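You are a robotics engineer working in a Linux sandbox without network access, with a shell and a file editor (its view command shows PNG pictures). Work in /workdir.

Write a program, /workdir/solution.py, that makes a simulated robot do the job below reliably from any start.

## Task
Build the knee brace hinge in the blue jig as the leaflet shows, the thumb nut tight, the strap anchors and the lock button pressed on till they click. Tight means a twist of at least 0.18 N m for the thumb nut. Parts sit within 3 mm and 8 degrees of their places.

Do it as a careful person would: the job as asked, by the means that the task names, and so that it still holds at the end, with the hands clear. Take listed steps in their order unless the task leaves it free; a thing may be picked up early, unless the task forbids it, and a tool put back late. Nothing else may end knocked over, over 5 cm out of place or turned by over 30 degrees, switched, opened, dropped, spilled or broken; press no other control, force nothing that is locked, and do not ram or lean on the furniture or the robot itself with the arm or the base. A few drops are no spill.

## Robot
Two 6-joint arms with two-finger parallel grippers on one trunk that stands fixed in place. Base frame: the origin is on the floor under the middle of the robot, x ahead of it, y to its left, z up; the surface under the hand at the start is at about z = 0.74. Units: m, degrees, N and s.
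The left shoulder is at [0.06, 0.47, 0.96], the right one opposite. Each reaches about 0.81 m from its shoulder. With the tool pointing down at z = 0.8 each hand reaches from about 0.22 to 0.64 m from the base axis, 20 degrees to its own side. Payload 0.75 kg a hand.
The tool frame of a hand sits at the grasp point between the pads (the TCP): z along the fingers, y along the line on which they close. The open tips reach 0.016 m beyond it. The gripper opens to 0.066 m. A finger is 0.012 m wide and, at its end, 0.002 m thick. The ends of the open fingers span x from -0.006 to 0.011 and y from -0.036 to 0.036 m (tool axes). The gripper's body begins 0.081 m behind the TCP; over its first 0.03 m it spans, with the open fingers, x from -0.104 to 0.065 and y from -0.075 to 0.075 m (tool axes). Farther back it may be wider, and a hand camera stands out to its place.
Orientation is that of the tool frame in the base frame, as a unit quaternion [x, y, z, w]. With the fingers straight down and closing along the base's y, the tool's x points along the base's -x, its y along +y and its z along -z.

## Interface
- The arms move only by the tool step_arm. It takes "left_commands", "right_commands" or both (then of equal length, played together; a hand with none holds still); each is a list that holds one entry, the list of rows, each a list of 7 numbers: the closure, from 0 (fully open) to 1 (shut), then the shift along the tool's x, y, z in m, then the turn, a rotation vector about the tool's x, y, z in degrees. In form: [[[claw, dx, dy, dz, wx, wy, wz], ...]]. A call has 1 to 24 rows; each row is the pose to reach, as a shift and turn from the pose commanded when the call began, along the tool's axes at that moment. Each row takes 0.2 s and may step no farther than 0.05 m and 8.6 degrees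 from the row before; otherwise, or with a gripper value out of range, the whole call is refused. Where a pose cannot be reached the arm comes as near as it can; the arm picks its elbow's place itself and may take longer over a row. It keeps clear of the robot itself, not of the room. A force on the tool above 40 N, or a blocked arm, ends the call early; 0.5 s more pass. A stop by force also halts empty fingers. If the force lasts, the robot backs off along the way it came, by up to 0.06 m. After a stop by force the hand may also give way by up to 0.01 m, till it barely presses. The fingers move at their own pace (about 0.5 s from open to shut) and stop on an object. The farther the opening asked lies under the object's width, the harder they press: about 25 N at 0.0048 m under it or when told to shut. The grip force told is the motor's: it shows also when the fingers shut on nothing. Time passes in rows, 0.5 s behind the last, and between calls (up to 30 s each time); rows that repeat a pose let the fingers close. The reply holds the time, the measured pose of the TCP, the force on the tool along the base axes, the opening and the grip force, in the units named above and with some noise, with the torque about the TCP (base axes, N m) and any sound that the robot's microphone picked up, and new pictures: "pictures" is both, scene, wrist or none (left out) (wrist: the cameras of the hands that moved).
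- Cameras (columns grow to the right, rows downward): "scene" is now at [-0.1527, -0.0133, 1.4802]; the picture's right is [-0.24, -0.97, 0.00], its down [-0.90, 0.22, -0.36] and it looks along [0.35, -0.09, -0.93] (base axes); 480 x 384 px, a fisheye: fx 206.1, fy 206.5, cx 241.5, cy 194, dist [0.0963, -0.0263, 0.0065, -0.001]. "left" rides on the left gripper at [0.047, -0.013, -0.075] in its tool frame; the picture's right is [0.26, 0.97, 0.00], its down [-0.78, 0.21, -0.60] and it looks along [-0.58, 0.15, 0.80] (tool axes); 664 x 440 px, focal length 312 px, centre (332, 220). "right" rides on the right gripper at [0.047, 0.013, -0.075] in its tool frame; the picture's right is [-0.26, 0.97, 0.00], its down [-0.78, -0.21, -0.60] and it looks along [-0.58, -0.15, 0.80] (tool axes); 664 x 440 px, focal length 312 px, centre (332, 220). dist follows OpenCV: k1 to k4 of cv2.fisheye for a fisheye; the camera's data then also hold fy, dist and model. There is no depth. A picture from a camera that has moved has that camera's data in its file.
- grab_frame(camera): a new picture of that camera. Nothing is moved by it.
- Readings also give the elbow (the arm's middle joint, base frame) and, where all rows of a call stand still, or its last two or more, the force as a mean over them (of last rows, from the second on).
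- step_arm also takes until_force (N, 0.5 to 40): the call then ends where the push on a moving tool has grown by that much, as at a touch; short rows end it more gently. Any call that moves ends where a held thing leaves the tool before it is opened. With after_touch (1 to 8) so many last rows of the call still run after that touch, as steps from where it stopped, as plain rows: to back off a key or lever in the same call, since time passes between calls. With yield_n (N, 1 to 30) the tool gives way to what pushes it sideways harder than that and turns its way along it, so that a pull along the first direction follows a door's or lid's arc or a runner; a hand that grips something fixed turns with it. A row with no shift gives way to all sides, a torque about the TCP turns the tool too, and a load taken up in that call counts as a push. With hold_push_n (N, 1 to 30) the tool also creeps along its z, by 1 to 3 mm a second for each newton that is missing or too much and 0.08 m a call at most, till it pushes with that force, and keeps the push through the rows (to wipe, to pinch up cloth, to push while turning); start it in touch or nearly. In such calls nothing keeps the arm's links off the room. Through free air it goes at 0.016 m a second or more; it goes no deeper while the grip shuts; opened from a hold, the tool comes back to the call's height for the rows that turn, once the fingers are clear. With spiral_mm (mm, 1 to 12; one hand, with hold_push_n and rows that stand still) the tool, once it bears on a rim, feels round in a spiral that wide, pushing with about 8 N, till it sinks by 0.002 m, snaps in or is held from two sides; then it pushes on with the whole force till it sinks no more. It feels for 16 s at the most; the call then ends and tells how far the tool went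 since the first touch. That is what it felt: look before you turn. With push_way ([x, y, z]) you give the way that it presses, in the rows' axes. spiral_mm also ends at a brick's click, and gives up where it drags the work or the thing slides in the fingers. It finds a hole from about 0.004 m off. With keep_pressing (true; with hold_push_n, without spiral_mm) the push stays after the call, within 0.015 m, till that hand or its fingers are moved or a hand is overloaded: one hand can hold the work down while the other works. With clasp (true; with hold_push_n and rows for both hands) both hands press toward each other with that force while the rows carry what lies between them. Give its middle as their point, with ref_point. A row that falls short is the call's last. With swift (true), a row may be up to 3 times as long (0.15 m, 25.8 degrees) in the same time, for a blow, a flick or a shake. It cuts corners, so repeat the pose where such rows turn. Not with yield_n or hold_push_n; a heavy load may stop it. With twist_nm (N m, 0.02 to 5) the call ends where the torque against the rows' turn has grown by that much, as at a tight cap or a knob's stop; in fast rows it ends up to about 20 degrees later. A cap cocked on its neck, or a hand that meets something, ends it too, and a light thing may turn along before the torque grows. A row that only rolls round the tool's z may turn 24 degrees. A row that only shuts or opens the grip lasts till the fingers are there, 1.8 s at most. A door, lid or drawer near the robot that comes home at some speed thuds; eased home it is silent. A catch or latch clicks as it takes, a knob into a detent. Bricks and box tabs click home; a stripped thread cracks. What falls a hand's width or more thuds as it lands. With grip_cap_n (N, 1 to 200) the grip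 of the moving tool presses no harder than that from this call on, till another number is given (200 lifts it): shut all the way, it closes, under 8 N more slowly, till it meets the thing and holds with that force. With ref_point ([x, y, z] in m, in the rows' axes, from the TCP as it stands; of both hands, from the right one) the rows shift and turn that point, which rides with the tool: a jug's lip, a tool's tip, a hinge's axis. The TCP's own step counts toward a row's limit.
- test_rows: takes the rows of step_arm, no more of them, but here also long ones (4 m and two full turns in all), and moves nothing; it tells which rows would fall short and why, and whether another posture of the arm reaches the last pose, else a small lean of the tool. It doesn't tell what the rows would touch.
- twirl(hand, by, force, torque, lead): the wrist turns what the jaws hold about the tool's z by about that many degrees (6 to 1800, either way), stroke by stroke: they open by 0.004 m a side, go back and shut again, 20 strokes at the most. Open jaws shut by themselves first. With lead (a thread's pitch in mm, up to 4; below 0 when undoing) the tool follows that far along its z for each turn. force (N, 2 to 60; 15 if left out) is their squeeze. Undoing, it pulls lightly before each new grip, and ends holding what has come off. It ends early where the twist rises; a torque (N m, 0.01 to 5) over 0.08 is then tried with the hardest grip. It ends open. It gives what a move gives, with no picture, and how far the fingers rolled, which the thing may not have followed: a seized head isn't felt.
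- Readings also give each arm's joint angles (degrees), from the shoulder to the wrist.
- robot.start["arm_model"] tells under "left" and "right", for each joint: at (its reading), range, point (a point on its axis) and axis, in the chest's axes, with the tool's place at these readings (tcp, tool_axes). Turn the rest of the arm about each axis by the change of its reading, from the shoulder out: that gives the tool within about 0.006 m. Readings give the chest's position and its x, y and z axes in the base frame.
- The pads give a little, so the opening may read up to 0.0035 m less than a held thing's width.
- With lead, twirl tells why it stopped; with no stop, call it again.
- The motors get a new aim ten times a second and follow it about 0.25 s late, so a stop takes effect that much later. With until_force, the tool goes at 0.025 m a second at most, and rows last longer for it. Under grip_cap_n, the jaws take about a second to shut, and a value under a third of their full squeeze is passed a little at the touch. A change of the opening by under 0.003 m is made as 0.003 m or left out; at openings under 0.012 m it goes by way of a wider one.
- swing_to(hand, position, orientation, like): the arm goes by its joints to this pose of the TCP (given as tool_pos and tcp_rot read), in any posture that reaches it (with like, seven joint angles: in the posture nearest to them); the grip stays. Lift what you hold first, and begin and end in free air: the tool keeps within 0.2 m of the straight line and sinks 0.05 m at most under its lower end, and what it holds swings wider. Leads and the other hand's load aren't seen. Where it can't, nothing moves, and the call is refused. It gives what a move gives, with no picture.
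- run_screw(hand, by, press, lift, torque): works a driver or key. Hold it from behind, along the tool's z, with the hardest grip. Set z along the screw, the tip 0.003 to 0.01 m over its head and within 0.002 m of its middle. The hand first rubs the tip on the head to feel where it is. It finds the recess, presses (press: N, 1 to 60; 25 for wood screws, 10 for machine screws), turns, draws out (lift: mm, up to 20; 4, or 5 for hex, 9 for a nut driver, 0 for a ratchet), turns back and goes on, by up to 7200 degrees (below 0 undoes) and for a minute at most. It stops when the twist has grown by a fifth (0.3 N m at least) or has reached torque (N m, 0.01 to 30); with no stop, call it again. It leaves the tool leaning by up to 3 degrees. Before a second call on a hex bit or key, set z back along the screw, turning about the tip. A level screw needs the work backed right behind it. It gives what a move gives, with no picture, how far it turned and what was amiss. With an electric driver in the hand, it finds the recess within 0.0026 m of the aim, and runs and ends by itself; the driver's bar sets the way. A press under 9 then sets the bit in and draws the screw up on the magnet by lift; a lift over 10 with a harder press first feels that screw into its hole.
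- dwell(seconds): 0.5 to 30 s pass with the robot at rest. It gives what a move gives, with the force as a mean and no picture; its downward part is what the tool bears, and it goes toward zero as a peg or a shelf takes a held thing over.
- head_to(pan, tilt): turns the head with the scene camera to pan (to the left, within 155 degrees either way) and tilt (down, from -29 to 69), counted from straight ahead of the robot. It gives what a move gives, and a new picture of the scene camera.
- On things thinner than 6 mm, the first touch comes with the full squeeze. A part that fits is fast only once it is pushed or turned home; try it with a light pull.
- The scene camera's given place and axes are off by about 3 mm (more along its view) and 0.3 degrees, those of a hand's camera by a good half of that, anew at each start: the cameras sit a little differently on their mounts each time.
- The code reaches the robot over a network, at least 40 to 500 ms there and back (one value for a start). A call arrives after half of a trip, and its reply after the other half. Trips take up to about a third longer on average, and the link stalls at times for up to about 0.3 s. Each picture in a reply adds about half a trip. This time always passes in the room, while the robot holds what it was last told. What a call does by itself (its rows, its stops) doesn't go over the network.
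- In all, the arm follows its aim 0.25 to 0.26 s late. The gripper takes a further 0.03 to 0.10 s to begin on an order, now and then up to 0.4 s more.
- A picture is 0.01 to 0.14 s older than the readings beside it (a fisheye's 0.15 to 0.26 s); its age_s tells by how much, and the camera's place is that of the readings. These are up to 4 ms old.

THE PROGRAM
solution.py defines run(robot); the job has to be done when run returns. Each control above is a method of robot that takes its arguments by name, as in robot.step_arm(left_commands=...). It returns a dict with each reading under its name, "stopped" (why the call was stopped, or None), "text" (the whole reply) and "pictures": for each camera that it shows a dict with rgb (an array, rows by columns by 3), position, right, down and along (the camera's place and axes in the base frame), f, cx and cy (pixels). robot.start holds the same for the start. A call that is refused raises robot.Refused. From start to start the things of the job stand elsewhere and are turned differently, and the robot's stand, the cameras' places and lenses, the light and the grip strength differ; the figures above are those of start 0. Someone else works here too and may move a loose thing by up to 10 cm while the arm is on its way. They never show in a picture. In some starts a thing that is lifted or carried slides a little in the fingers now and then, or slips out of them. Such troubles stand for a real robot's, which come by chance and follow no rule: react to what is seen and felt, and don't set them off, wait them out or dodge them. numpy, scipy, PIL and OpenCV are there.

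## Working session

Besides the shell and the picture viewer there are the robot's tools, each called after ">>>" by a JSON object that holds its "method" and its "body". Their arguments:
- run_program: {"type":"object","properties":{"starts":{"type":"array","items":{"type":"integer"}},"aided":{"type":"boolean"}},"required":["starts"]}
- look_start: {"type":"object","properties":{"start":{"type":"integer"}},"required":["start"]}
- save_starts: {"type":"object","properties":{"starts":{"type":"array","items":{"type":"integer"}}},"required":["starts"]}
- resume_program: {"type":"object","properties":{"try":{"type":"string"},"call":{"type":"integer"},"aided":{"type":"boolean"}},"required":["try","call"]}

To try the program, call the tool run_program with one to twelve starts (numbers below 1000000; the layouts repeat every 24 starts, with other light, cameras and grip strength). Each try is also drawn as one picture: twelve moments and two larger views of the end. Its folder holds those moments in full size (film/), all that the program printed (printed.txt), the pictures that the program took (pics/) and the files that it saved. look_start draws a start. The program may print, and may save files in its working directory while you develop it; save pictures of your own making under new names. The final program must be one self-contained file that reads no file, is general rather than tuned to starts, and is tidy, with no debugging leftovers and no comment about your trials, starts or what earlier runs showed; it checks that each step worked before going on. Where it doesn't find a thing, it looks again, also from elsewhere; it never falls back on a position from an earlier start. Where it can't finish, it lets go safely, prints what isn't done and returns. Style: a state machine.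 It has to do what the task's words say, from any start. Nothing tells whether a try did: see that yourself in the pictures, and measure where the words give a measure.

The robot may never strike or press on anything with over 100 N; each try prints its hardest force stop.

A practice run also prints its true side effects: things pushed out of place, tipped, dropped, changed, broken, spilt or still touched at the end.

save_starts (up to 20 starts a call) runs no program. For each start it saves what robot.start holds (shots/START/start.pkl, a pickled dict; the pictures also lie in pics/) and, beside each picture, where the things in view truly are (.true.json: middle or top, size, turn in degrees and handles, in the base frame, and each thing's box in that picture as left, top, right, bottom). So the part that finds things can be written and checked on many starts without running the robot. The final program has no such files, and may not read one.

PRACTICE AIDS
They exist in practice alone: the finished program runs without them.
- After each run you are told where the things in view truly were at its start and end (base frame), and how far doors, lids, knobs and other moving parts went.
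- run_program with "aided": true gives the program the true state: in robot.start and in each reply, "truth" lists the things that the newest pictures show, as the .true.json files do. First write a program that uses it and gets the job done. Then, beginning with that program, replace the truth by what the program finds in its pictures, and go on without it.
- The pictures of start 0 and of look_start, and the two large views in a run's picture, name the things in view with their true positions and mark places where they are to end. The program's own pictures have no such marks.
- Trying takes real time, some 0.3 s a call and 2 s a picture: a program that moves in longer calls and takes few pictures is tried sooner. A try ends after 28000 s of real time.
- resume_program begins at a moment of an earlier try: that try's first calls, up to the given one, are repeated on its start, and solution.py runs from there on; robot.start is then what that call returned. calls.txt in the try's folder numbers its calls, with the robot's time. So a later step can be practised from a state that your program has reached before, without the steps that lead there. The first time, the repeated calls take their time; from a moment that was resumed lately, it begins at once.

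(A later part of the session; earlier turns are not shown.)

```bash
cd /workdir; python3 dev/brief.py 027_start14 027_start17 027_start7 027_start9 | cut -c1-420
```

```text
# 027_start14
 0   78s @0 | cuff L t15 d0.0 hGhE sits[ 0.4 -0.6 -0.3] t0.3 y0.0
 1   40s @41 | cuff L t7 d0.0 hGhE sits[ 0.3 -0. -0.3] t0.4 y0.0
 2   55s @65 | cuff R t27 d0.0 hhGhE sits[-0.2 0.3 -0.3] t0.9 y0.3
 3   37s @97 | cuff R t11 d0.0 hGhE sits[ 0.6 0.1 -0.4] t0.3 y0.2
 4   40s @120 | pad L t43 d8.4 hGhE sits[-0.8 -0. -0.4] t0.1 y0.0
 5   43s @143 | hub L t43 d0.0 hGhEE sits[-0.2 0.7 -0.1] t0.2 y0.3
 6   45s @168 | washer L t39 d5.9 hGhhEE sits[ 0.1 0.5 -0.2] t0.2 y0.0
 7   58s @196 | thigh bar L t35 d1.0 hGhhhhEE sits[-0.3 0. 0.3] t0.2 y0.0
 8   59s @233 | washer L t39 d6.4 hGhhhEE sits[0.2 0.2 0.3] t0.1 y0.0
 9  157s @269 | calf bar R t43 d3.4 hG !left@282 RECOVER@282 SEARCH@284 SEARCH@287 GIVE_UP@328 WITHDRAW@328 REPORT@329
# 027_start17
 0   84s @0 | cuff L t27 d0.0 hGhE sits[ 0.5 0.5 -0.5] t0.3 y0.1
 1   36s @44 | cuff L t7 d0.0 hGhE sits[ 0.3 -0.5 -0.4] t0.3 y0.0
 2   40s @69 | cuff R t31 d0.0 hGhE sits[ 0.7 -0.5 -0.4] t0.5 y0.1
 3   34s @94 | cuff R t15 d0.0 hGhE sits[ 0.5 -0. -0.3] t0.4 y0.4
 4   96s @119 | pad L t43 d7.0  SEARCH@121 SEARCH@123 GIVE_UP@164 WITHDRAW@164 REPORT@165
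# 027_start7
 0  105s @0 | cuff L t23 d0.0  SEARCH@24 | cuff L t23 d0.0 hGhhE sits[ 0.5 -0.3 -0.4] t0.4 y0.1
 1   33s @54 | cuff L t7 d0.0 hGhE sits[ 0.2 0.2 -0.3] t0.4 y0.1
 2   36s @82 | cuff R t27 d0.0 hGhE sits[ 0.7 0.4 -0.4] t0.7 y0.2
 3   52s @106 | cuff R t11 d0.0 hG !left@118 RECOVER@118 SEARCH@120 | cuff R t15 d0.0 hGhE sits[ 0.4 0.2 -0.6] t0.5 y0.2
 4   41s @147 | pad L t47 d3.6 hGhE sits[ 0.9 0. -0. ] t0.2 y0.0
 5   33s @172 | hub L t43 d0.0 hGhEE sits[-0.3 0.3 -0.1] t0.3 y0.6
 6   75s @197 | washer L t39 d5.9 hG SET_DOWN@205hE | washer L t39 d5.9 hhGhhEhEE sits[ 0.1 0.5 -0.3] t0.2 y0.0
 7   42s @259 | thigh bar L t35 d0.0 hGhhhEE sits[-0.6 -0.1 0.1] t0.3 y0.2
 8  170s @292 | washer L t39 d5.9 hG SET_DOWN@302hhhhhEhhhEhhhhhEhh | washer L t39 d6.4 hGhEE sits[-0. 0. 0.1] t0.2 y0.0
 9   41s @445 | calf bar R t43 d1.5 hGhhEE sits[-0.3 0.3 0. ] t0.4 y0.0
10   42s @473 | washer L t39 d0.3 hGhEE sits[0.4 0.4 0.3] t0.1 y0.0
11   51s @502 | plate R t47 d0.0 hGhhhEE sits[-0.4 -0. 0.2] t0.2 y0.1
12   66s @537 | green pin L t39 d1.8 hG SET_DOWN@547hE | green pin L t39 d1.8 hGhhEE sits[ 0.1 0.2 -0.3] t0.2 y0.0
13   38s @590 | red pin L t43 d2.8 hGhhhhEE sits[-0.4 -0.2 -0. ] t0.0 y0.0
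14  333s @621 | nut R t43 d0.0 hGhhE sits[-0.1 -0. -0.3] t0.0 y0.0 REACH_NUT@646h........................................................................................
15   96s @808 | button R t23 d0.0 relay hG SET_DOWN@817hE | button L t35 d0.0 hGhhE sits[-0.2 -0.4 -0.3] t0.1 y0.2 PRESS@857h !snap@866 clicked True height -1.8
16   44s @870 | anchor L t23 d0.0 hGhE sits[-0.4 0.3 -0.2] t0.1 y0.4 PRESS@895h !snap@901 clicked True height -1.3
17   44s @904 | anchor L t15 d0.0 hGhE sits[-0.4 0. -0.3] t0.1 y0.1 PRESS@929h !snap@938 clicked True height -1.1
18   47s @940 | anchor R t27 d0.0 hGhE sits[-0.4 -0.1 -0.3] t0.1 y0.2 PRESS@964h !snap@973 clicked True height -0.7
19   41s @975 | anchor R t15 d0.0 hGhE sits[-0.3 0.2 -0.3] t0.1 y0.3 PRESS@995h !snap@1004 clicked True height -1.2
20    5s @1006 WITHDRAW@1006 REPORT@1007
# 027_start9
 0  120s @0 | cuff L t15 d0.0 hGhhEhhhEhhhhhEhE sits[ 0.4 0.4 -0.4] t0.2 y0.0
 1   38s @94 | cuff L t7 d0.0 hhGhE sits[ 0.5 0.3 -0.4] t0.3 y0.1
 2   39s @125 | cuff R t27 d0.0 hGhhE sits[ 0.1 -0.1 -0.4] t0.7 y0.3
 3   40s @152 | cuff R t11 d0.0 hGhhhE sits[ 0.3 0.1 -0.3] t0.4 y0.1
 4   43s @184 | pad L t47 d0.0 hGhEE sits[ 0.8 0.1 -0. ] t0.2 y0.0
 5   39s @213 | hub L t43 d0.0 hGhEE sits[ 0.3 0.8 -0. ] t0.2 y1.1
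 6   34s @239 | washer L t39 d5.9 hGhhEE sits[0. 0.2 0. ] t0.1 y0.0
 7   58s @266 | thigh bar L t35 d0.0 hG SET_DOWN@277hE | thigh bar L t35 d0.0 hGhEE sits[ 0.1 -0.1 -0.1] t0.2 y0.2
 8   37s @315 | washer L t39 d5.9 hGhhEE sits[-0.2 -0.3 0.1] t0.1 y0.0
 9   38s @345 | calf bar R t43 d2.9 hGhEE sits[-0.3 0.2 0.1] t0.3 y0.2
10  158s @371 | washer L t39 d6.4 hG SET_DOWN@381hhhhhEhhhhhEhhEh | washer L t39 d0.8 hGhEE sits[0.3 0.1 0.5] t0.1 y0.0
11   68s @507 | plate R t47 d0.0 hG SET_DOWN@519hE | plate R t47 d0.0 hGhEE sits[-0.5 0.1 0.3] t0.2 y0.1
12   40s @559 | green pin L t39 d1.8 hGhhEE sits[ 0.1 0.4 -0.4] t0.2 y0.0
13   29s @587 | red pin L t43 d2.8 hGhEE sits[ 0. 0.1 -0.1] t0.1 y0.0
14  342s @611 | nut R t43 d0.0 hGhE sits[-0.1 0. -0.2] t0.1 y0.0 REACH_NUT@634h.......................................................................................
15  116s @796 | button R t23 d0.0 relay hhhG SET_DOWN@811hhE | button L t35 d0.0  SEARCH@829 | button L t35 d0.0 hGhE sits[-0.2 -0.4 -0.3] t0.2 y0.2 PRESS@856h !snap@866 clicked True height -1.8
16   48s @869 | anchor L t23 d0.0 hGhE sits[-0.3 -0.1 -0.1] t0.2 y0.6 PRESS@894h !snap@902 clicked True height -0.8
17   42s @905 | anchor L t15 d0.0 hGhE sits[-0.4 -0.1 -0.1] t0.1 y0.3 PRESS@927h !snap@936 clicked True height -0.9
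18   49s @939 | anchor R t31 d0.7 hGhhE sits[-0.3 0. -0.3] t0.0 y0.0 PRESS@965h !snap@971 clicked True height -1.0
19   41s @974 | anchor R t15 d0.0 hGhE sits[-0.2 0.2 -0.3] t0.1 y0.2 PRESS@996h !snap@1004 clicked True height -1.4
20    5s @1007 WITHDRAW@1007 REPORT@1008
```

```bash
cd /workdir; python3 dev/brief.py 027_start1{0,1,2,3,5,6,8,9} | sed 's/ sits\[[^]]*\] t[0-9.]* y[0-9.]*//g; s/clicked/c/g; s/height/h/g' | cut -c1-260
```

```text
# 027_start10
 0  104s @0 | cuff L t27 d0.0 hGhhE
 1   35s @54 | cuff L t7 d0.0 hGhE
 2   44s @78 | cuff R t27 d0.0 hGhhE
 3   34s @105 | cuff R t15 d0.0 hGhE
 4   43s @127 | pad L t51 d0.0 hGhEE
 5   46s @154 | hub L t55 d0.0 hGhEE
 6   46s @180 | washer L t39 d5.9 hGhhhEE
 7   45s @213 | thigh bar L t35 d0.0 hGhhEE
 8   41s @244 | washer L t39 d5.9 hGhEE
 9   44s @269 | calf bar R t43 d3.4 hhGhEE
10   44s @295 | washer L t39 d6.4 hGhEE
11   62s @322 | plate R t47 d0.9 hGhhhhEE
12   42s @361 | green pin L t39 d1.3 hGhEE
13   42s @386 | red pin L t43 d2.9 hGhhEE
14  404s @414 | nut R t43 d0.0 hGhhE REACH_NUT@439h........................................................................................
15   99s @609 | button R t15 d0.0 relay hG SET_DOWN@619hE | button L t35 d0.0 hGhE PRESS@655h !snap@663 c True h -1.7
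16   51s @666 | anchor L t27 d0.0 hGhE PRESS@689h !snap@698 c True h -1.3
17   50s @701 | anchor L t15 d0.0 hGhE PRESS@725h !snap@734 c True h -1.0
18   55s @737 | anchor R t27 d0.0 hGhE PRESS@761h !snap@770 c True h -0.9
19   48s @773 | anchor R t15 d0.0 hGhE PRESS@797h !snap@804 c True h -1.5
20    5s @807 WITHDRAW@807 REPORT@808
# 027_start11
 0   80s @0 | cuff L t11 d0.0 hGhE
 1   39s @43 | cuff L t7 d0.0 hGhE
 2   62s @67 | cuff R t51 d0.0 hGhhE
 3   65s @98 | cuff R t19 d0.0 hGhhhEhE
 4   44s @139 | pad L t35 d0.0 hGhEE
 5   48s @164 | hub L t43 d0.0 hGhEE
 6   39s @191 | washer L t35 d5.4 hGhEE
 7   44s @214 | thigh bar L t35 d0.0 hGhEE
 8   44s @241 | washer L t35 d6.4 hGhEE
 9   87s @266 | calf bar R t43 d5.4 hhhhhGhEE
10   46s @321 | washer L t35 d5.9 hGhEE
11   37s @346 | plate L t43 d0.0 hGhEE
12   43s @369 | green pin L t31 d1.7 hGhhEE
13   35s @395 | red pin L t35 d1.7 hGhEE
14  374s @416 | nut R t51 d0.0 hGhEhE REACH_NUT@452h........................................................................
15  145s @587 | button R t23 d0.0 relay hG SET_DOWN@596hE | button L t27 d0.6 h SEARCH@611 | button L t27 d0.6 hGhhEhE PRESS@654h !snap@663 c True h -2.0
16   59s @666 | anchor L t15 d0.0 hGhE PRESS@691h !snap@699 c True h -1.1
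17   56s @702 | anchor L t15 d0.0 hGhhE PRESS@726h !snap@735 c True h -1.2
18   76s @737 | anchor R t47 d0.0 hGhE PRESS@766h !snap@774 c True h -1.0
19   63s @777 | anchor R t27 d0.0 hGhhhE PRESS@805h !snap@814 c True h -1.0
20    6s @817 WITHDRAW@817 REPORT@818
# 027_start12
 0   59s @0 | cuff L t23 d0.0 hGhE
 1   34s @34 | cuff L t11 d0.0 hGhE
 2   45s @58 | cuff R t31 d0.0 hGhhE
 3   34s @87 | cuff R t11 d0.0 hGhE
 4   37s @111 | pad L t43 d7.0 hGhE
 5   38s @134 | hub L t43 d0.0 hGhEE
 6   34s @157 | washer L t39 d6.0 hGhEE
 7   36s @180 | thigh bar L t35 d0.0 hGhEE
 8   45s @204 | washer L t39 d5.9 hGhhEE
 9   54s @233 | calf bar R t39 d5.4 hhGhEE
10   56s @269 | washer L t39 d6.3 hGhhEhEE
11   61s @305 | plate R t47 d0.0 hGhhhhEE
12   38s @344 | green pin L t39 d1.3 hGhEE
13   36s @367 | red pin L t43 d2.8 hGhhEE
14  401s @392 | nut R t43 d0.0  SEARCH@395 | nut R t43 d0.0 hGhE REACH_NUT@418h.......................................................................................
15   96s @586 | button R t19 d0.0 relay hG SET_DOWN@597hE | button L t35 d0.0 hGhE PRESS@631h !snap@640 c True h -1.9
16   50s @644 | anchor L t23 d0.0 hGhE PRESS@668h !snap@677 c True h -1.0
17   48s @680 | anchor L t15 d0.0 hGhE PRESS@703h !snap@713 c True h -1.2
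18   61s @715 | anchor R t35 d0.0 hGhhE PRESS@744h !snap@753 c True h -1.0
19   48s @756 | anchor R t19 d0.0 hGhE PRESS@779h !snap@787 c True h -1.5
20    5s @790 WITHDRAW@790 REPORT@791
# 027_start13
 0   70s @0 | cuff L t19 d0.0 hGhE
 1   38s @43 | cuff L t7 d0.0 hGhhE
 2   41s @71 | cuff R t27 d0.0 hGhE
 3   35s @98 | cuff R t15 d0.0 hGhE
 4   42s @124 | pad L t43 d8.4 hGhE
 5   58s @149 | hub L t43 d0.0 hGhhEEhEE
 6   43s @190 | washer L t39 d5.9 hGhhhEE
 7   39s @220 | thigh bar L t35 d0.0 hGhhEE
 8   34s @247 | washer L t39 d6.4 hGhEE
 9  115s @271 | calf bar R t47 d3.2 hG !left@282 RECOVER@282 SEARCH@284 | calf bar R t43 d0.0 hhhhhGhEE
10   42s @343 | washer L t39 d6.3 hGhEE
11   46s @370 | plate R t47 d0.0 hGhEE
12   49s @398 | green pin L t39 d1.2 hGhhhEE
13   32s @430 | red pin L t43 d3.2 hGhEE
14  367s @453 | nut R t47 d0.0 hGhE REACH_NUT@476h.........................................................................................
15  113s @643 | button R t15 d0.0 relay hG SET_DOWN@654hE | button L t39 d0.0 hGhhhhE PRESS@701h !snap@710 c True h -1.4
16   52s @713 | anchor L t27 d0.0 hGhhE PRESS@738h !snap@747 c True h -1.8
17   46s @750 | anchor L t15 d0.0 hGhE PRESS@773h !snap@783 c True h -1.1
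18   51s @785 | anchor R t31 d0.0 hGhE PRESS@807h !snap@814 c True h -1.0
19   46s @818 | anchor R t19 d0.0 hGhE PRESS@843h !snap@850 c True h -1.1
20    5s @853 WITHDRAW@853 REPORT@854
# 027_start15
 0   79s @0 | cuff L t15 d0.0 hGhE
 1   55s @40 | cuff L t11 d0.0  SEARCH@43 | cuff L t11 d0.0 hGhE
 2   51s @71 | cuff R t27 d0.0 hGhhE
 3   45s @99 | cuff R t11 d0.0 hGhhE
 4   45s @127 | pad L t43 d0.0 hGhEE
 5   90s @152 | hub L t47 d0.0 hG !left@161 RECOVER@161 SEARCH@163 | hub L t47 d0.0 hGhhEhEE
 6   39s @203 | washer L t39 d5.9 hGhEE
 7   43s @225 | thigh bar L t35 d0.0 hGhEE
 8   40s @250 | washer L t39 d6.4 hGhEE
 9  104s @273 | calf bar R t39 d5.4 hhhhhGhhhEE
10   85s @338 | washer L t39 d6.4 hGhhhEhhEE
11   54s @391 | plate R t47 d0.0 hGhEE
12   46s @419 | green pin L t39 d1.7 hGhEE
13   39s @444 | red pin L t43 d2.8 hGhEE
14  401s @468 | nut R t43 d0.0 hGhhE REACH_NUT@493h....................................................................................
15  121s @652 | button R t47 d0.0 relay hG SET_DOWN@660hE | button L t35 d0.0 hGhhE PRESS@700h !snap@710 c True h -1.6
16   57s @713 | anchor L t27 d0.0 hGhE PRESS@736h !snap@744 c True h -1.1
17   54s @747 | anchor L t15 d0.0 hGhE PRESS@769h !snap@777 c True h -1.0
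18   67s @780 | anchor R t35 d0.0 hGhhE PRESS@806h !snap@815 c True h -1.1
19   54s @818 | anchor R t19 d0.0 hGhE PRESS@839h !snap@848 c True h -1.6
20    6s @850 WITHDRAW@850 REPORT@851
# 027_start16
 0   73s @0 | cuff L t27 d0.0 hGhhE
 1   40s @42 | cuff L t7 d0.0  SEARCH@44 | cuff L t11 d0.0 hGhE
 2   39s @71 | cuff R t27 d0.0 hGhE
 3   40s @97 | cuff R t11 d0.0 hGhhhE
 4   43s @128 | pad L t51 d0.0 hGhEE
 5   40s @155 | hub L t43 d0.0 hGhEE
 6   32s @180 | washer L t39 d5.9 hGhEE
 7   52s @205 | thigh bar L t39 d0.0 hGhEEhEE
 8   32s @245 | washer L t39 d5.9 hGhEE
 9   39s @269 | calf bar R t43 d3.4 hGhEE
10   39s @295 | washer L t39 d5.9 hGhEE
11   44s @320 | plate R t47 d0.0 hGhEE
12   38s @347 | green pin L t39 d1.8 hGhEE
13   32s @373 | red pin L t43 d2.9 hGhEE
14  366s @396 | nut R t43 d0.0 hGhhhE REACH_NUT@429h.......................................................................................
15   98s @598 | button R t27 d0.0 relay hG SET_DOWN@608hE | button L t39 d0.0 hGhhE PRESS@647h !snap@656 c True h -1.7
16   46s @659 | anchor L t23 d0.0 hGhE PRESS@684h !snap@691 c True h -1.4
17   50s @694 | anchor L t15 d0.0 hGhhE PRESS@721h !snap@730 c True h -1.1
18   62s @733 | anchor R t31 d0.0 hGhhhE PRESS@765h !snap@775 c True h -1.4
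19   51s @778 | anchor R t15 d0.0 hGhhE PRESS@807h !snap@816 c True h -1.8
20    5s @819 WITHDRAW@819 REPORT@820
# 027_start18
 0   84s @0 | cuff L t23 d0.0 hGhE
 1   32s @47 | cuff L t7 d0.0 hGhE
 2   43s @70 | cuff R t27 d0.0 hGhhE
 3   31s @99 | cuff R t15 d0.0 hGhE
 4   41s @123 | pad L t43 d2.3 hGhE
 5   37s @147 | hub L t43 d0.0 hGhEE
 6   32s @170 | washer L t39 d6.0 hGhEE
 7   36s @196 | thigh bar L t35 d0.0 hGhhEE
 8   36s @223 | washer L t39 d5.9 hGhEE
 9   71s @247 | calf bar R t39 d5.4 hhhhhGhEE
10   43s @301 | washer L t39 d5.9 hGhhEE
11   44s @329 | plate R t47 d0.0 hGhEE
12   43s @358 | green pin L t39 d1.8 hGhhEE
13   39s @387 | red pin L t43 d2.9 hGhhhEE
14  362s @417 | nut R t47 d0.0 hGhhhhE REACH_NUT@454h.........................................................................................
15   92s @619 | button R t19 d0.0 relay hG SET_DOWN@629hE | button L t35 d0.0 hGhE PRESS@665h !snap@674 c True h -1.5
16   56s @677 | anchor L t23 d0.0 hGhhhE PRESS@710h !snap@719 c True h -0.9
17   46s @722 | anchor L t15 d0.0 hGhE PRESS@745h !snap@754 c True h -0.7
18   60s @757 | anchor R t31 d0.0 hGhhhE PRESS@790h !snap@798 c True h -0.9
19   47s @801 | anchor R t19 d0.0 hGhE PRESS@825h !snap@835 c True h -1.6
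20    5s @838 WITHDRAW@838 REPORT@839
# 027_start19
 0   84s @0 | cuff L t27 d0.0 hGhE
 1   42s @48 | cuff L t11 d0.0 hhGhE
 2   51s @80 | cuff R t31 d0.0 hGhE
 3   32s @110 | cuff R t11 d0.0 hGhE
 4   42s @134 | pad L t51 d0.0 hGhEE
 5   59s @163 | hub L t55 d0.0 hGhEEhEE
 6   37s @202 | washer L t43 d6.0 hGhEE
 7   39s @227 | thigh bar L t39 d0.0 hGhhEE
 8   44s @255 | washer L t43 d5.9 hGhhEE
 9   48s @284 | calf bar R t43 d2.9 hGhhhEE
10   41s @315 | washer L t43 d5.9 hGhEE
11   44s @340 | plate R t47 d0.0 hGhEE
12   44s @367 | green pin L t39 d1.8 hGhhEE
13   41s @396 | red pin L t43 d2.9 hGhhhEE
14  403s @427 | nut R t43 d0.0  SEARCH@431 | nut R t43 d0.0 hGhhhhE REACH_NUT@469h...........................................................................................
15   93s @641 | button R t15 d0.0 relay hG SET_DOWN@650hE | button L t39 d0.0 hGhE PRESS@686h !snap@694 c True h -1.7
16   53s @697 | anchor L t27 d0.0 hhGhE PRESS@724h !snap@733 c True h -0.7
17   46s @736 | anchor L t15 d0.0 hGhE PRESS@760h !snap@770 c True h -0.8
18   50s @772 | anchor R t31 d0.0 hGhE PRESS@794h !snap@803 c True h -0.9
19   48s @806 | anchor R t15 d0.0 hGhE PRESS@831h !snap@840 c True h -1.6
20    5s @842 WITHDRAW@842 REPORT@843
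```

```bash
cd /workdir; wc -l src/*.py; ls runs | tail -15
```

```text
  191 src/a_geometry.py
  134 src/b_models.py
  327 src/c_vision.py
   63 src/d_arm_model.py
  156 src/e_belief.py
  265 src/f_arm.py
  160 src/g_scene.py
  196 src/h_plan.py
  525 src/i_job.py
 2017 total
026_start7
026_start8
026_start9
027_start10
027_start11
027_start12
027_start13
027_start14
027_start15
027_start16
027_start17
027_start18
027_start19
027_start7
027_start9
```

```bash
cd /workdir; cat src/h_plan.py
```

```text
# ---------------------------------------------------------------- choosing grips

GRIP_POINT = np.array([3.9, 0, 11]) * MM
FINGER_SKIN = {side: np.vstack([solid.skin(spacing * MM) for solid, spacing in zip(FINGERS[side], (2, 6, 10))]) for side in (1, -1)}
BODY_SKIN = np.vstack([solid.skin(15 * MM) for solid in PALM + LENS])
LET_GO, NUT_OPENING, PRESS_OPENING = 3 * MM, 48 * MM, 13 * MM


def hand_skin(opening):
    return np.vstack([BODY_SKIN] + [FINGER_SKIN[side] + [0, side * opening / 2, 0] for side in (1, -1)])


class Relief:
    """The heights of all that stands on the table, a cell for each mm."""

    CORNER, SIZE, UNIT = np.array([0.2, -0.75]), np.array([800, 1500]), 0.5 * MM

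    def __init__(self, things):
        self.maps = {0: np.zeros(self.SIZE[::-1], np.uint8)}
        pieces = [apply(thing.world(), solid.corners) for thing in things for solid in thing.kind.solids]
        for corners in sorted(pieces, key=lambda corners: corners[:, 2].max()):
            height = int(np.clip((corners[:, 2].max() - TABLE_Z) / self.UNIT + 0.5, 0, 255))
            fill_hull(self.maps[0], (corners[:, :2] - self.CORNER) / MM, height)

    def heights(self, points, margin):
        """The top of all that is within margin mm of each point, seen from above."""
        if margin not in self.maps:
            self.maps[margin] = grown(self.maps[0], margin)
        x, y = np.clip(np.rint((points[:, :2] - self.CORNER) / MM), 0, self.SIZE - 1).astype(int).T
        return TABLE_Z + self.maps[margin][y, x] * self.UNIT

    def rise(self, points, margin):
        return (self.heights(points, margin) - points[:, 2]).max()


def within_reach(arm, tool):
    q = arm.tool.joints(tool) / DEG
    return (q > JOINT_LOW - 3).all() and (q < JOINT_HIGH + 1).all()


def posture_cost(arm, tool, depth=0.0):
    """How awkward it is for an arm to come to this pose, the last depth of the way straight down; infinite if it can't.

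    An elbow that has to bend on that last way sticks at first, which takes the hand out of line.
    """
    postures = []
    for up, back in ((0, 0), (depth / 2, 0), (depth, 0), (depth + 0.025, 0), (depth + 0.05, 0.035)):
        postures.append((joints_for(arm.hand, backed(tool, up, back)) - arm.tool.errors[:6]) / DEG)
        if (postures[-1] < JOINT_LOW).any() or (postures[-1] > JOINT_HIGH).any():
            return np.inf
    _, lift, elbow, roll, bend, spin = np.transpose(postures)
    near_limits = np.square(np.maximum(0, [(lift - 75) / 3.5, (42 - elbow) / 9, (28 - bend) / 6])).sum(0)
    return np.mean(near_limits + (roll / 90) ** 2 + (spin / 90) ** 2) + 4 * (elbow[:3].max() - elbow[2])


def alike(place, kind):
    """The poses in which a thing of this kind looks as it does at place."""
    return [place @ yawed(angle * DEG) for angle in range(0, 360, kind.period or 8)]


def best_pick(arm, relief, places, hold, width):
    """Of the poses that stand for the part, the one to take it by: (cost, pose, opening)."""
    best = (np.inf, None, None)
    for place in places:
        cost = posture_cost(arm, place @ hold)
        for room in (6, 3.5) if cost < best[0] else ():
            opening = min(FULL_OPENING, width + 2 * room * MM)
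            points = apply(place @ hold, hand_skin(opening))
            if relief.rise(points, 1) < 0:
                near = sum(np.clip(relief.rise(points, margin) / MM + 1, 0, 4) for margin in (3, 5)) / 2
                best = min(best, (cost + near + (6 - room) / 2, place, opening), key=lambda option: option[0])
    return best


def best_seat(arm, relief, seats, hold, width, step):
    """Of the poses that stand for the seat, the one to set the part in: (cost, pose, height at which to let go)."""
    best = (np.inf, None, None)
    for seat in seats:
        cost = posture_cost(arm, seat @ hold, step.gate * MM)
        if cost < best[0]:
            points = apply(seat @ hold, np.vstack([hand_skin(width), hand_skin(min(FULL_OPENING, width + 2 * LET_GO))]))
            drop = max(0.0, relief.rise(points, 2) + 1 * MM)
            if drop <= step.fall * MM:
                best = min(best, (cost + drop / 0.003 + (drop / 0.008) ** 2, seat, drop), key=lambda option: option[0])
    return best


# hold: the tool's pose in the part's frame. start, seat: the part's pose at both ends.
# skew: by how much the closing fingers turn the part. deeper: how much farther down the fingertips feel for the ground.
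Plan = namedtuple("Plan", "cost arm hold width start skew deeper opening seat drop")


def grips_of(kind):
    """A part's grips as (grip, deeper). A thin one that lies on the ground is taken by the very ends of the fingers."""
    ends = [((way, x, y, 7.6, width), 2.5 * MM) for way, x, y, z, width in kind.grips if z < 7.6]
    return [(grip, 0.0) for grip in kind.grips] + ends


def plan_move(arms, relief, kind, start, seat, step, skews=(0,)):
    """The best way for one of these arms to take a part from start to the seat of a step; or None."""
    best, least = None, np.inf
    starts, seats = alike(start, kind), alike(seat, kind)
    for ((way, x, y, z, width), deeper), arm, tilt, skew in itertools.product(grips_of(kind), arms, range(7, 56, 4), skews):
        hold = pose(np.array([x, y, z]) * MM, leaning(way * DEG, tilt * DEG)) @ pose(-GRIP_POINT)
        cost = max(tilt, 15) / 12 + norm(np.subtract((x, y, z, width), kind.grips[0][1:])) / 18 + abs(skew) / 3 + 20 * bool(deeper)
        if cost >= least:
            continue
        seat_cost, seat, drop = best_seat(arm, relief, seats, hold, width * MM, step)
        if cost + seat_cost < least:
            pick_cost, start, opening = best_pick(arm, relief, starts, yawed(skew * DEG) @ hold, (width + abs(skew) / 2) * MM)
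            if cost + seat_cost + pick_cost < least:
                least = cost + seat_cost + pick_cost
                best = Plan(least, arm, hold, width * MM, start, skew * DEG, deeper, opening, seat, drop)
    return best


def plan_relay(arms, relief, kind, start, seat, step, spots):
    """The first half of the best way by one of these spots, where the part is set down and taken anew; or None."""
    best = (np.inf, None)
    outline = np.vstack([solid.skin(5 * MM) for solid in kind.solids])
    for spot, angle in itertools.product(spots, range(0, kind.period or 1, 15)):
        spot = spot @ yawed(angle * DEG)
        second = relief.rise(apply(spot, outline), 6) < 1 * MM and plan_move(arms, relief, kind, spot, seat, step)
        first = second and second.cost < best[0] and plan_move(arms, relief, kind, start, spot, step._replace(gate=0, fall=3), (0, -10, 10, -20, 20))
        if first and first.cost + second.cost < best[0]:
            best = (first.cost + second.cost, first)
    return best[1]


def sweep(arm, relief, tool, centre, sense, opening):
    """How far a hand can swivel about the upright through centre, to the left (sense 1) or to the right (-1)."""
    skin = hand_skin(opening)
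    for steps in range(14):
        turned = swivelled(tool, centre, sense * steps * 4 * DEG)
        if posture_cost(arm, turned) > 3.5 or relief.rise(apply(turned, skin), 1) > 0:
            break
    return (steps - 1) * 4 * DEG


# hold: the tool's pose at the beginning of a stroke, from the nut's middle along the base's axes.
Stroke = namedtuple("Stroke", "arm hold angle")


def plan_stroke(arms, relief, nut):
    """The longest stroke by which one of these arms can turn the nut at this pose."""
    strokes = []
    for arm, tilt in itertools.product(arms, range(30, 56, 5)):
        centre = nut[:3, 3]
        tool = pose(centre + [0, 0, 20 * MM], leaning(heading_to(arm.hand, centre), tilt * DEG)) @ pose(-GRIP_POINT)
        left, right = (sweep(arm, relief, tool, centre, sense, NUT_OPENING) for sense in (1, -1))
        strokes.append(Stroke(arm, shifted(swivelled(tool, centre, left), -centre), left + right))
    return max(strokes, key=lambda stroke: stroke.angle)


# The lowest corners of the fingertips when the hand leans.
TIP_CORNER = np.array([8.8, 0, 16]) * MM
Press = namedtuple("Press", "cost arm hold")


def plan_press(arms, relief, place):
    """How to set the fingertips on a part at this pose, on both sides of its hole; or None."""
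    presses = []
    for arm, way, tilt in itertools.product(arms, range(0, 360, 15), range(15, 56, 4)):
        hold = pose([0, 0, 15 * MM], leaning(way * DEG, tilt * DEG)) @ pose(-TIP_CORNER)
        cost = posture_cost(arm, place @ hold) + tilt / 12
        if cost < np.inf and relief.rise(apply(raised(place, -2 * MM) @ hold, hand_skin(PRESS_OPENING)), 4) < 0:
            presses.append(Press(cost, arm, hold))
    return min(presses, key=lambda press: press.cost, default=None)


# ---------------------------------------------------------------- the leaflet

# A part's seat (mm): x and y in the frame of the part of step `on` (None: the jig), and z over the table.
# gate: how high above its seat it first meets a pin or a hole. within: how well it has to be in line there.
# short: how far short of that to aim, since a soft arm slides away from the robot on what it touches.
# askew: by how many degrees the part may lean and still go on.
# fall: from how far above its seat it may be left to slide down. home: how much lower it is then screwed or pressed.
Step = namedtuple("Step", "name on x y z gate within short askew fall home", defaults=[0])
HUB, THIGH_BAR, CALF_BAR, PLATE = 5, 7, 9, 11
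STEPS = [Step("cuff", None, 0, y, top, 9, 0.9, 0.3, 2, 4) for y, top in NESTS] + [
    Step("pad", None, 0, 0, 12.2, 16.3, 0.9, 0, 2, 11),
    Step("hub", None, 0, 0, 22.2, 33.4, 0.8, 0, 2, 3),
    Step("washer", HUB, 0, 0, 28, 40, 0.55, 1.2, 8, 16),
    Step("thigh bar", HUB, 0, 0, 31, 37, 0.55, 0.4, 2, 8),
    Step("washer", HUB, 0, 0, 35, 33, 0.55, 1.2, 8, 16),
    Step("calf bar", HUB, 0, 0, 38, 30, 0.55, 1.2, 2, 8),
    Step("washer", HUB, 0, 0, 42, 26, 0.55, 1.2, 8, 16),
    Step("plate", HUB, 0, 0, 45, 23, 0.55, 0, 2, 6),
    Step("green pin", PLATE, *PIN_HOLES["green pin"], 28.1, 25, 0.5, 0.2, 2, 12),
    Step("red pin", PLATE, *PIN_HOLES["red pin"], 28.1, 25, 0.5, 0.2, 2, 12),
    Step("nut", HUB, 0, 0, 60.3, 7.7, 0.5, 0.6, 2, 2, 7.3),
    Step("button", THIGH_BAR, 0, 55, 33, 7, 0.7, 0.5, 2, 2, 2),
] + [Step("anchor", k, 0, 0, top + 14, 8, 0.7, 0.7, 2, 2, 2) for k, (_, top) in enumerate(NESTS)]
BAR_CUFFS = {"thigh bar": (0, 1), "calf bar": (2, 3)}
```

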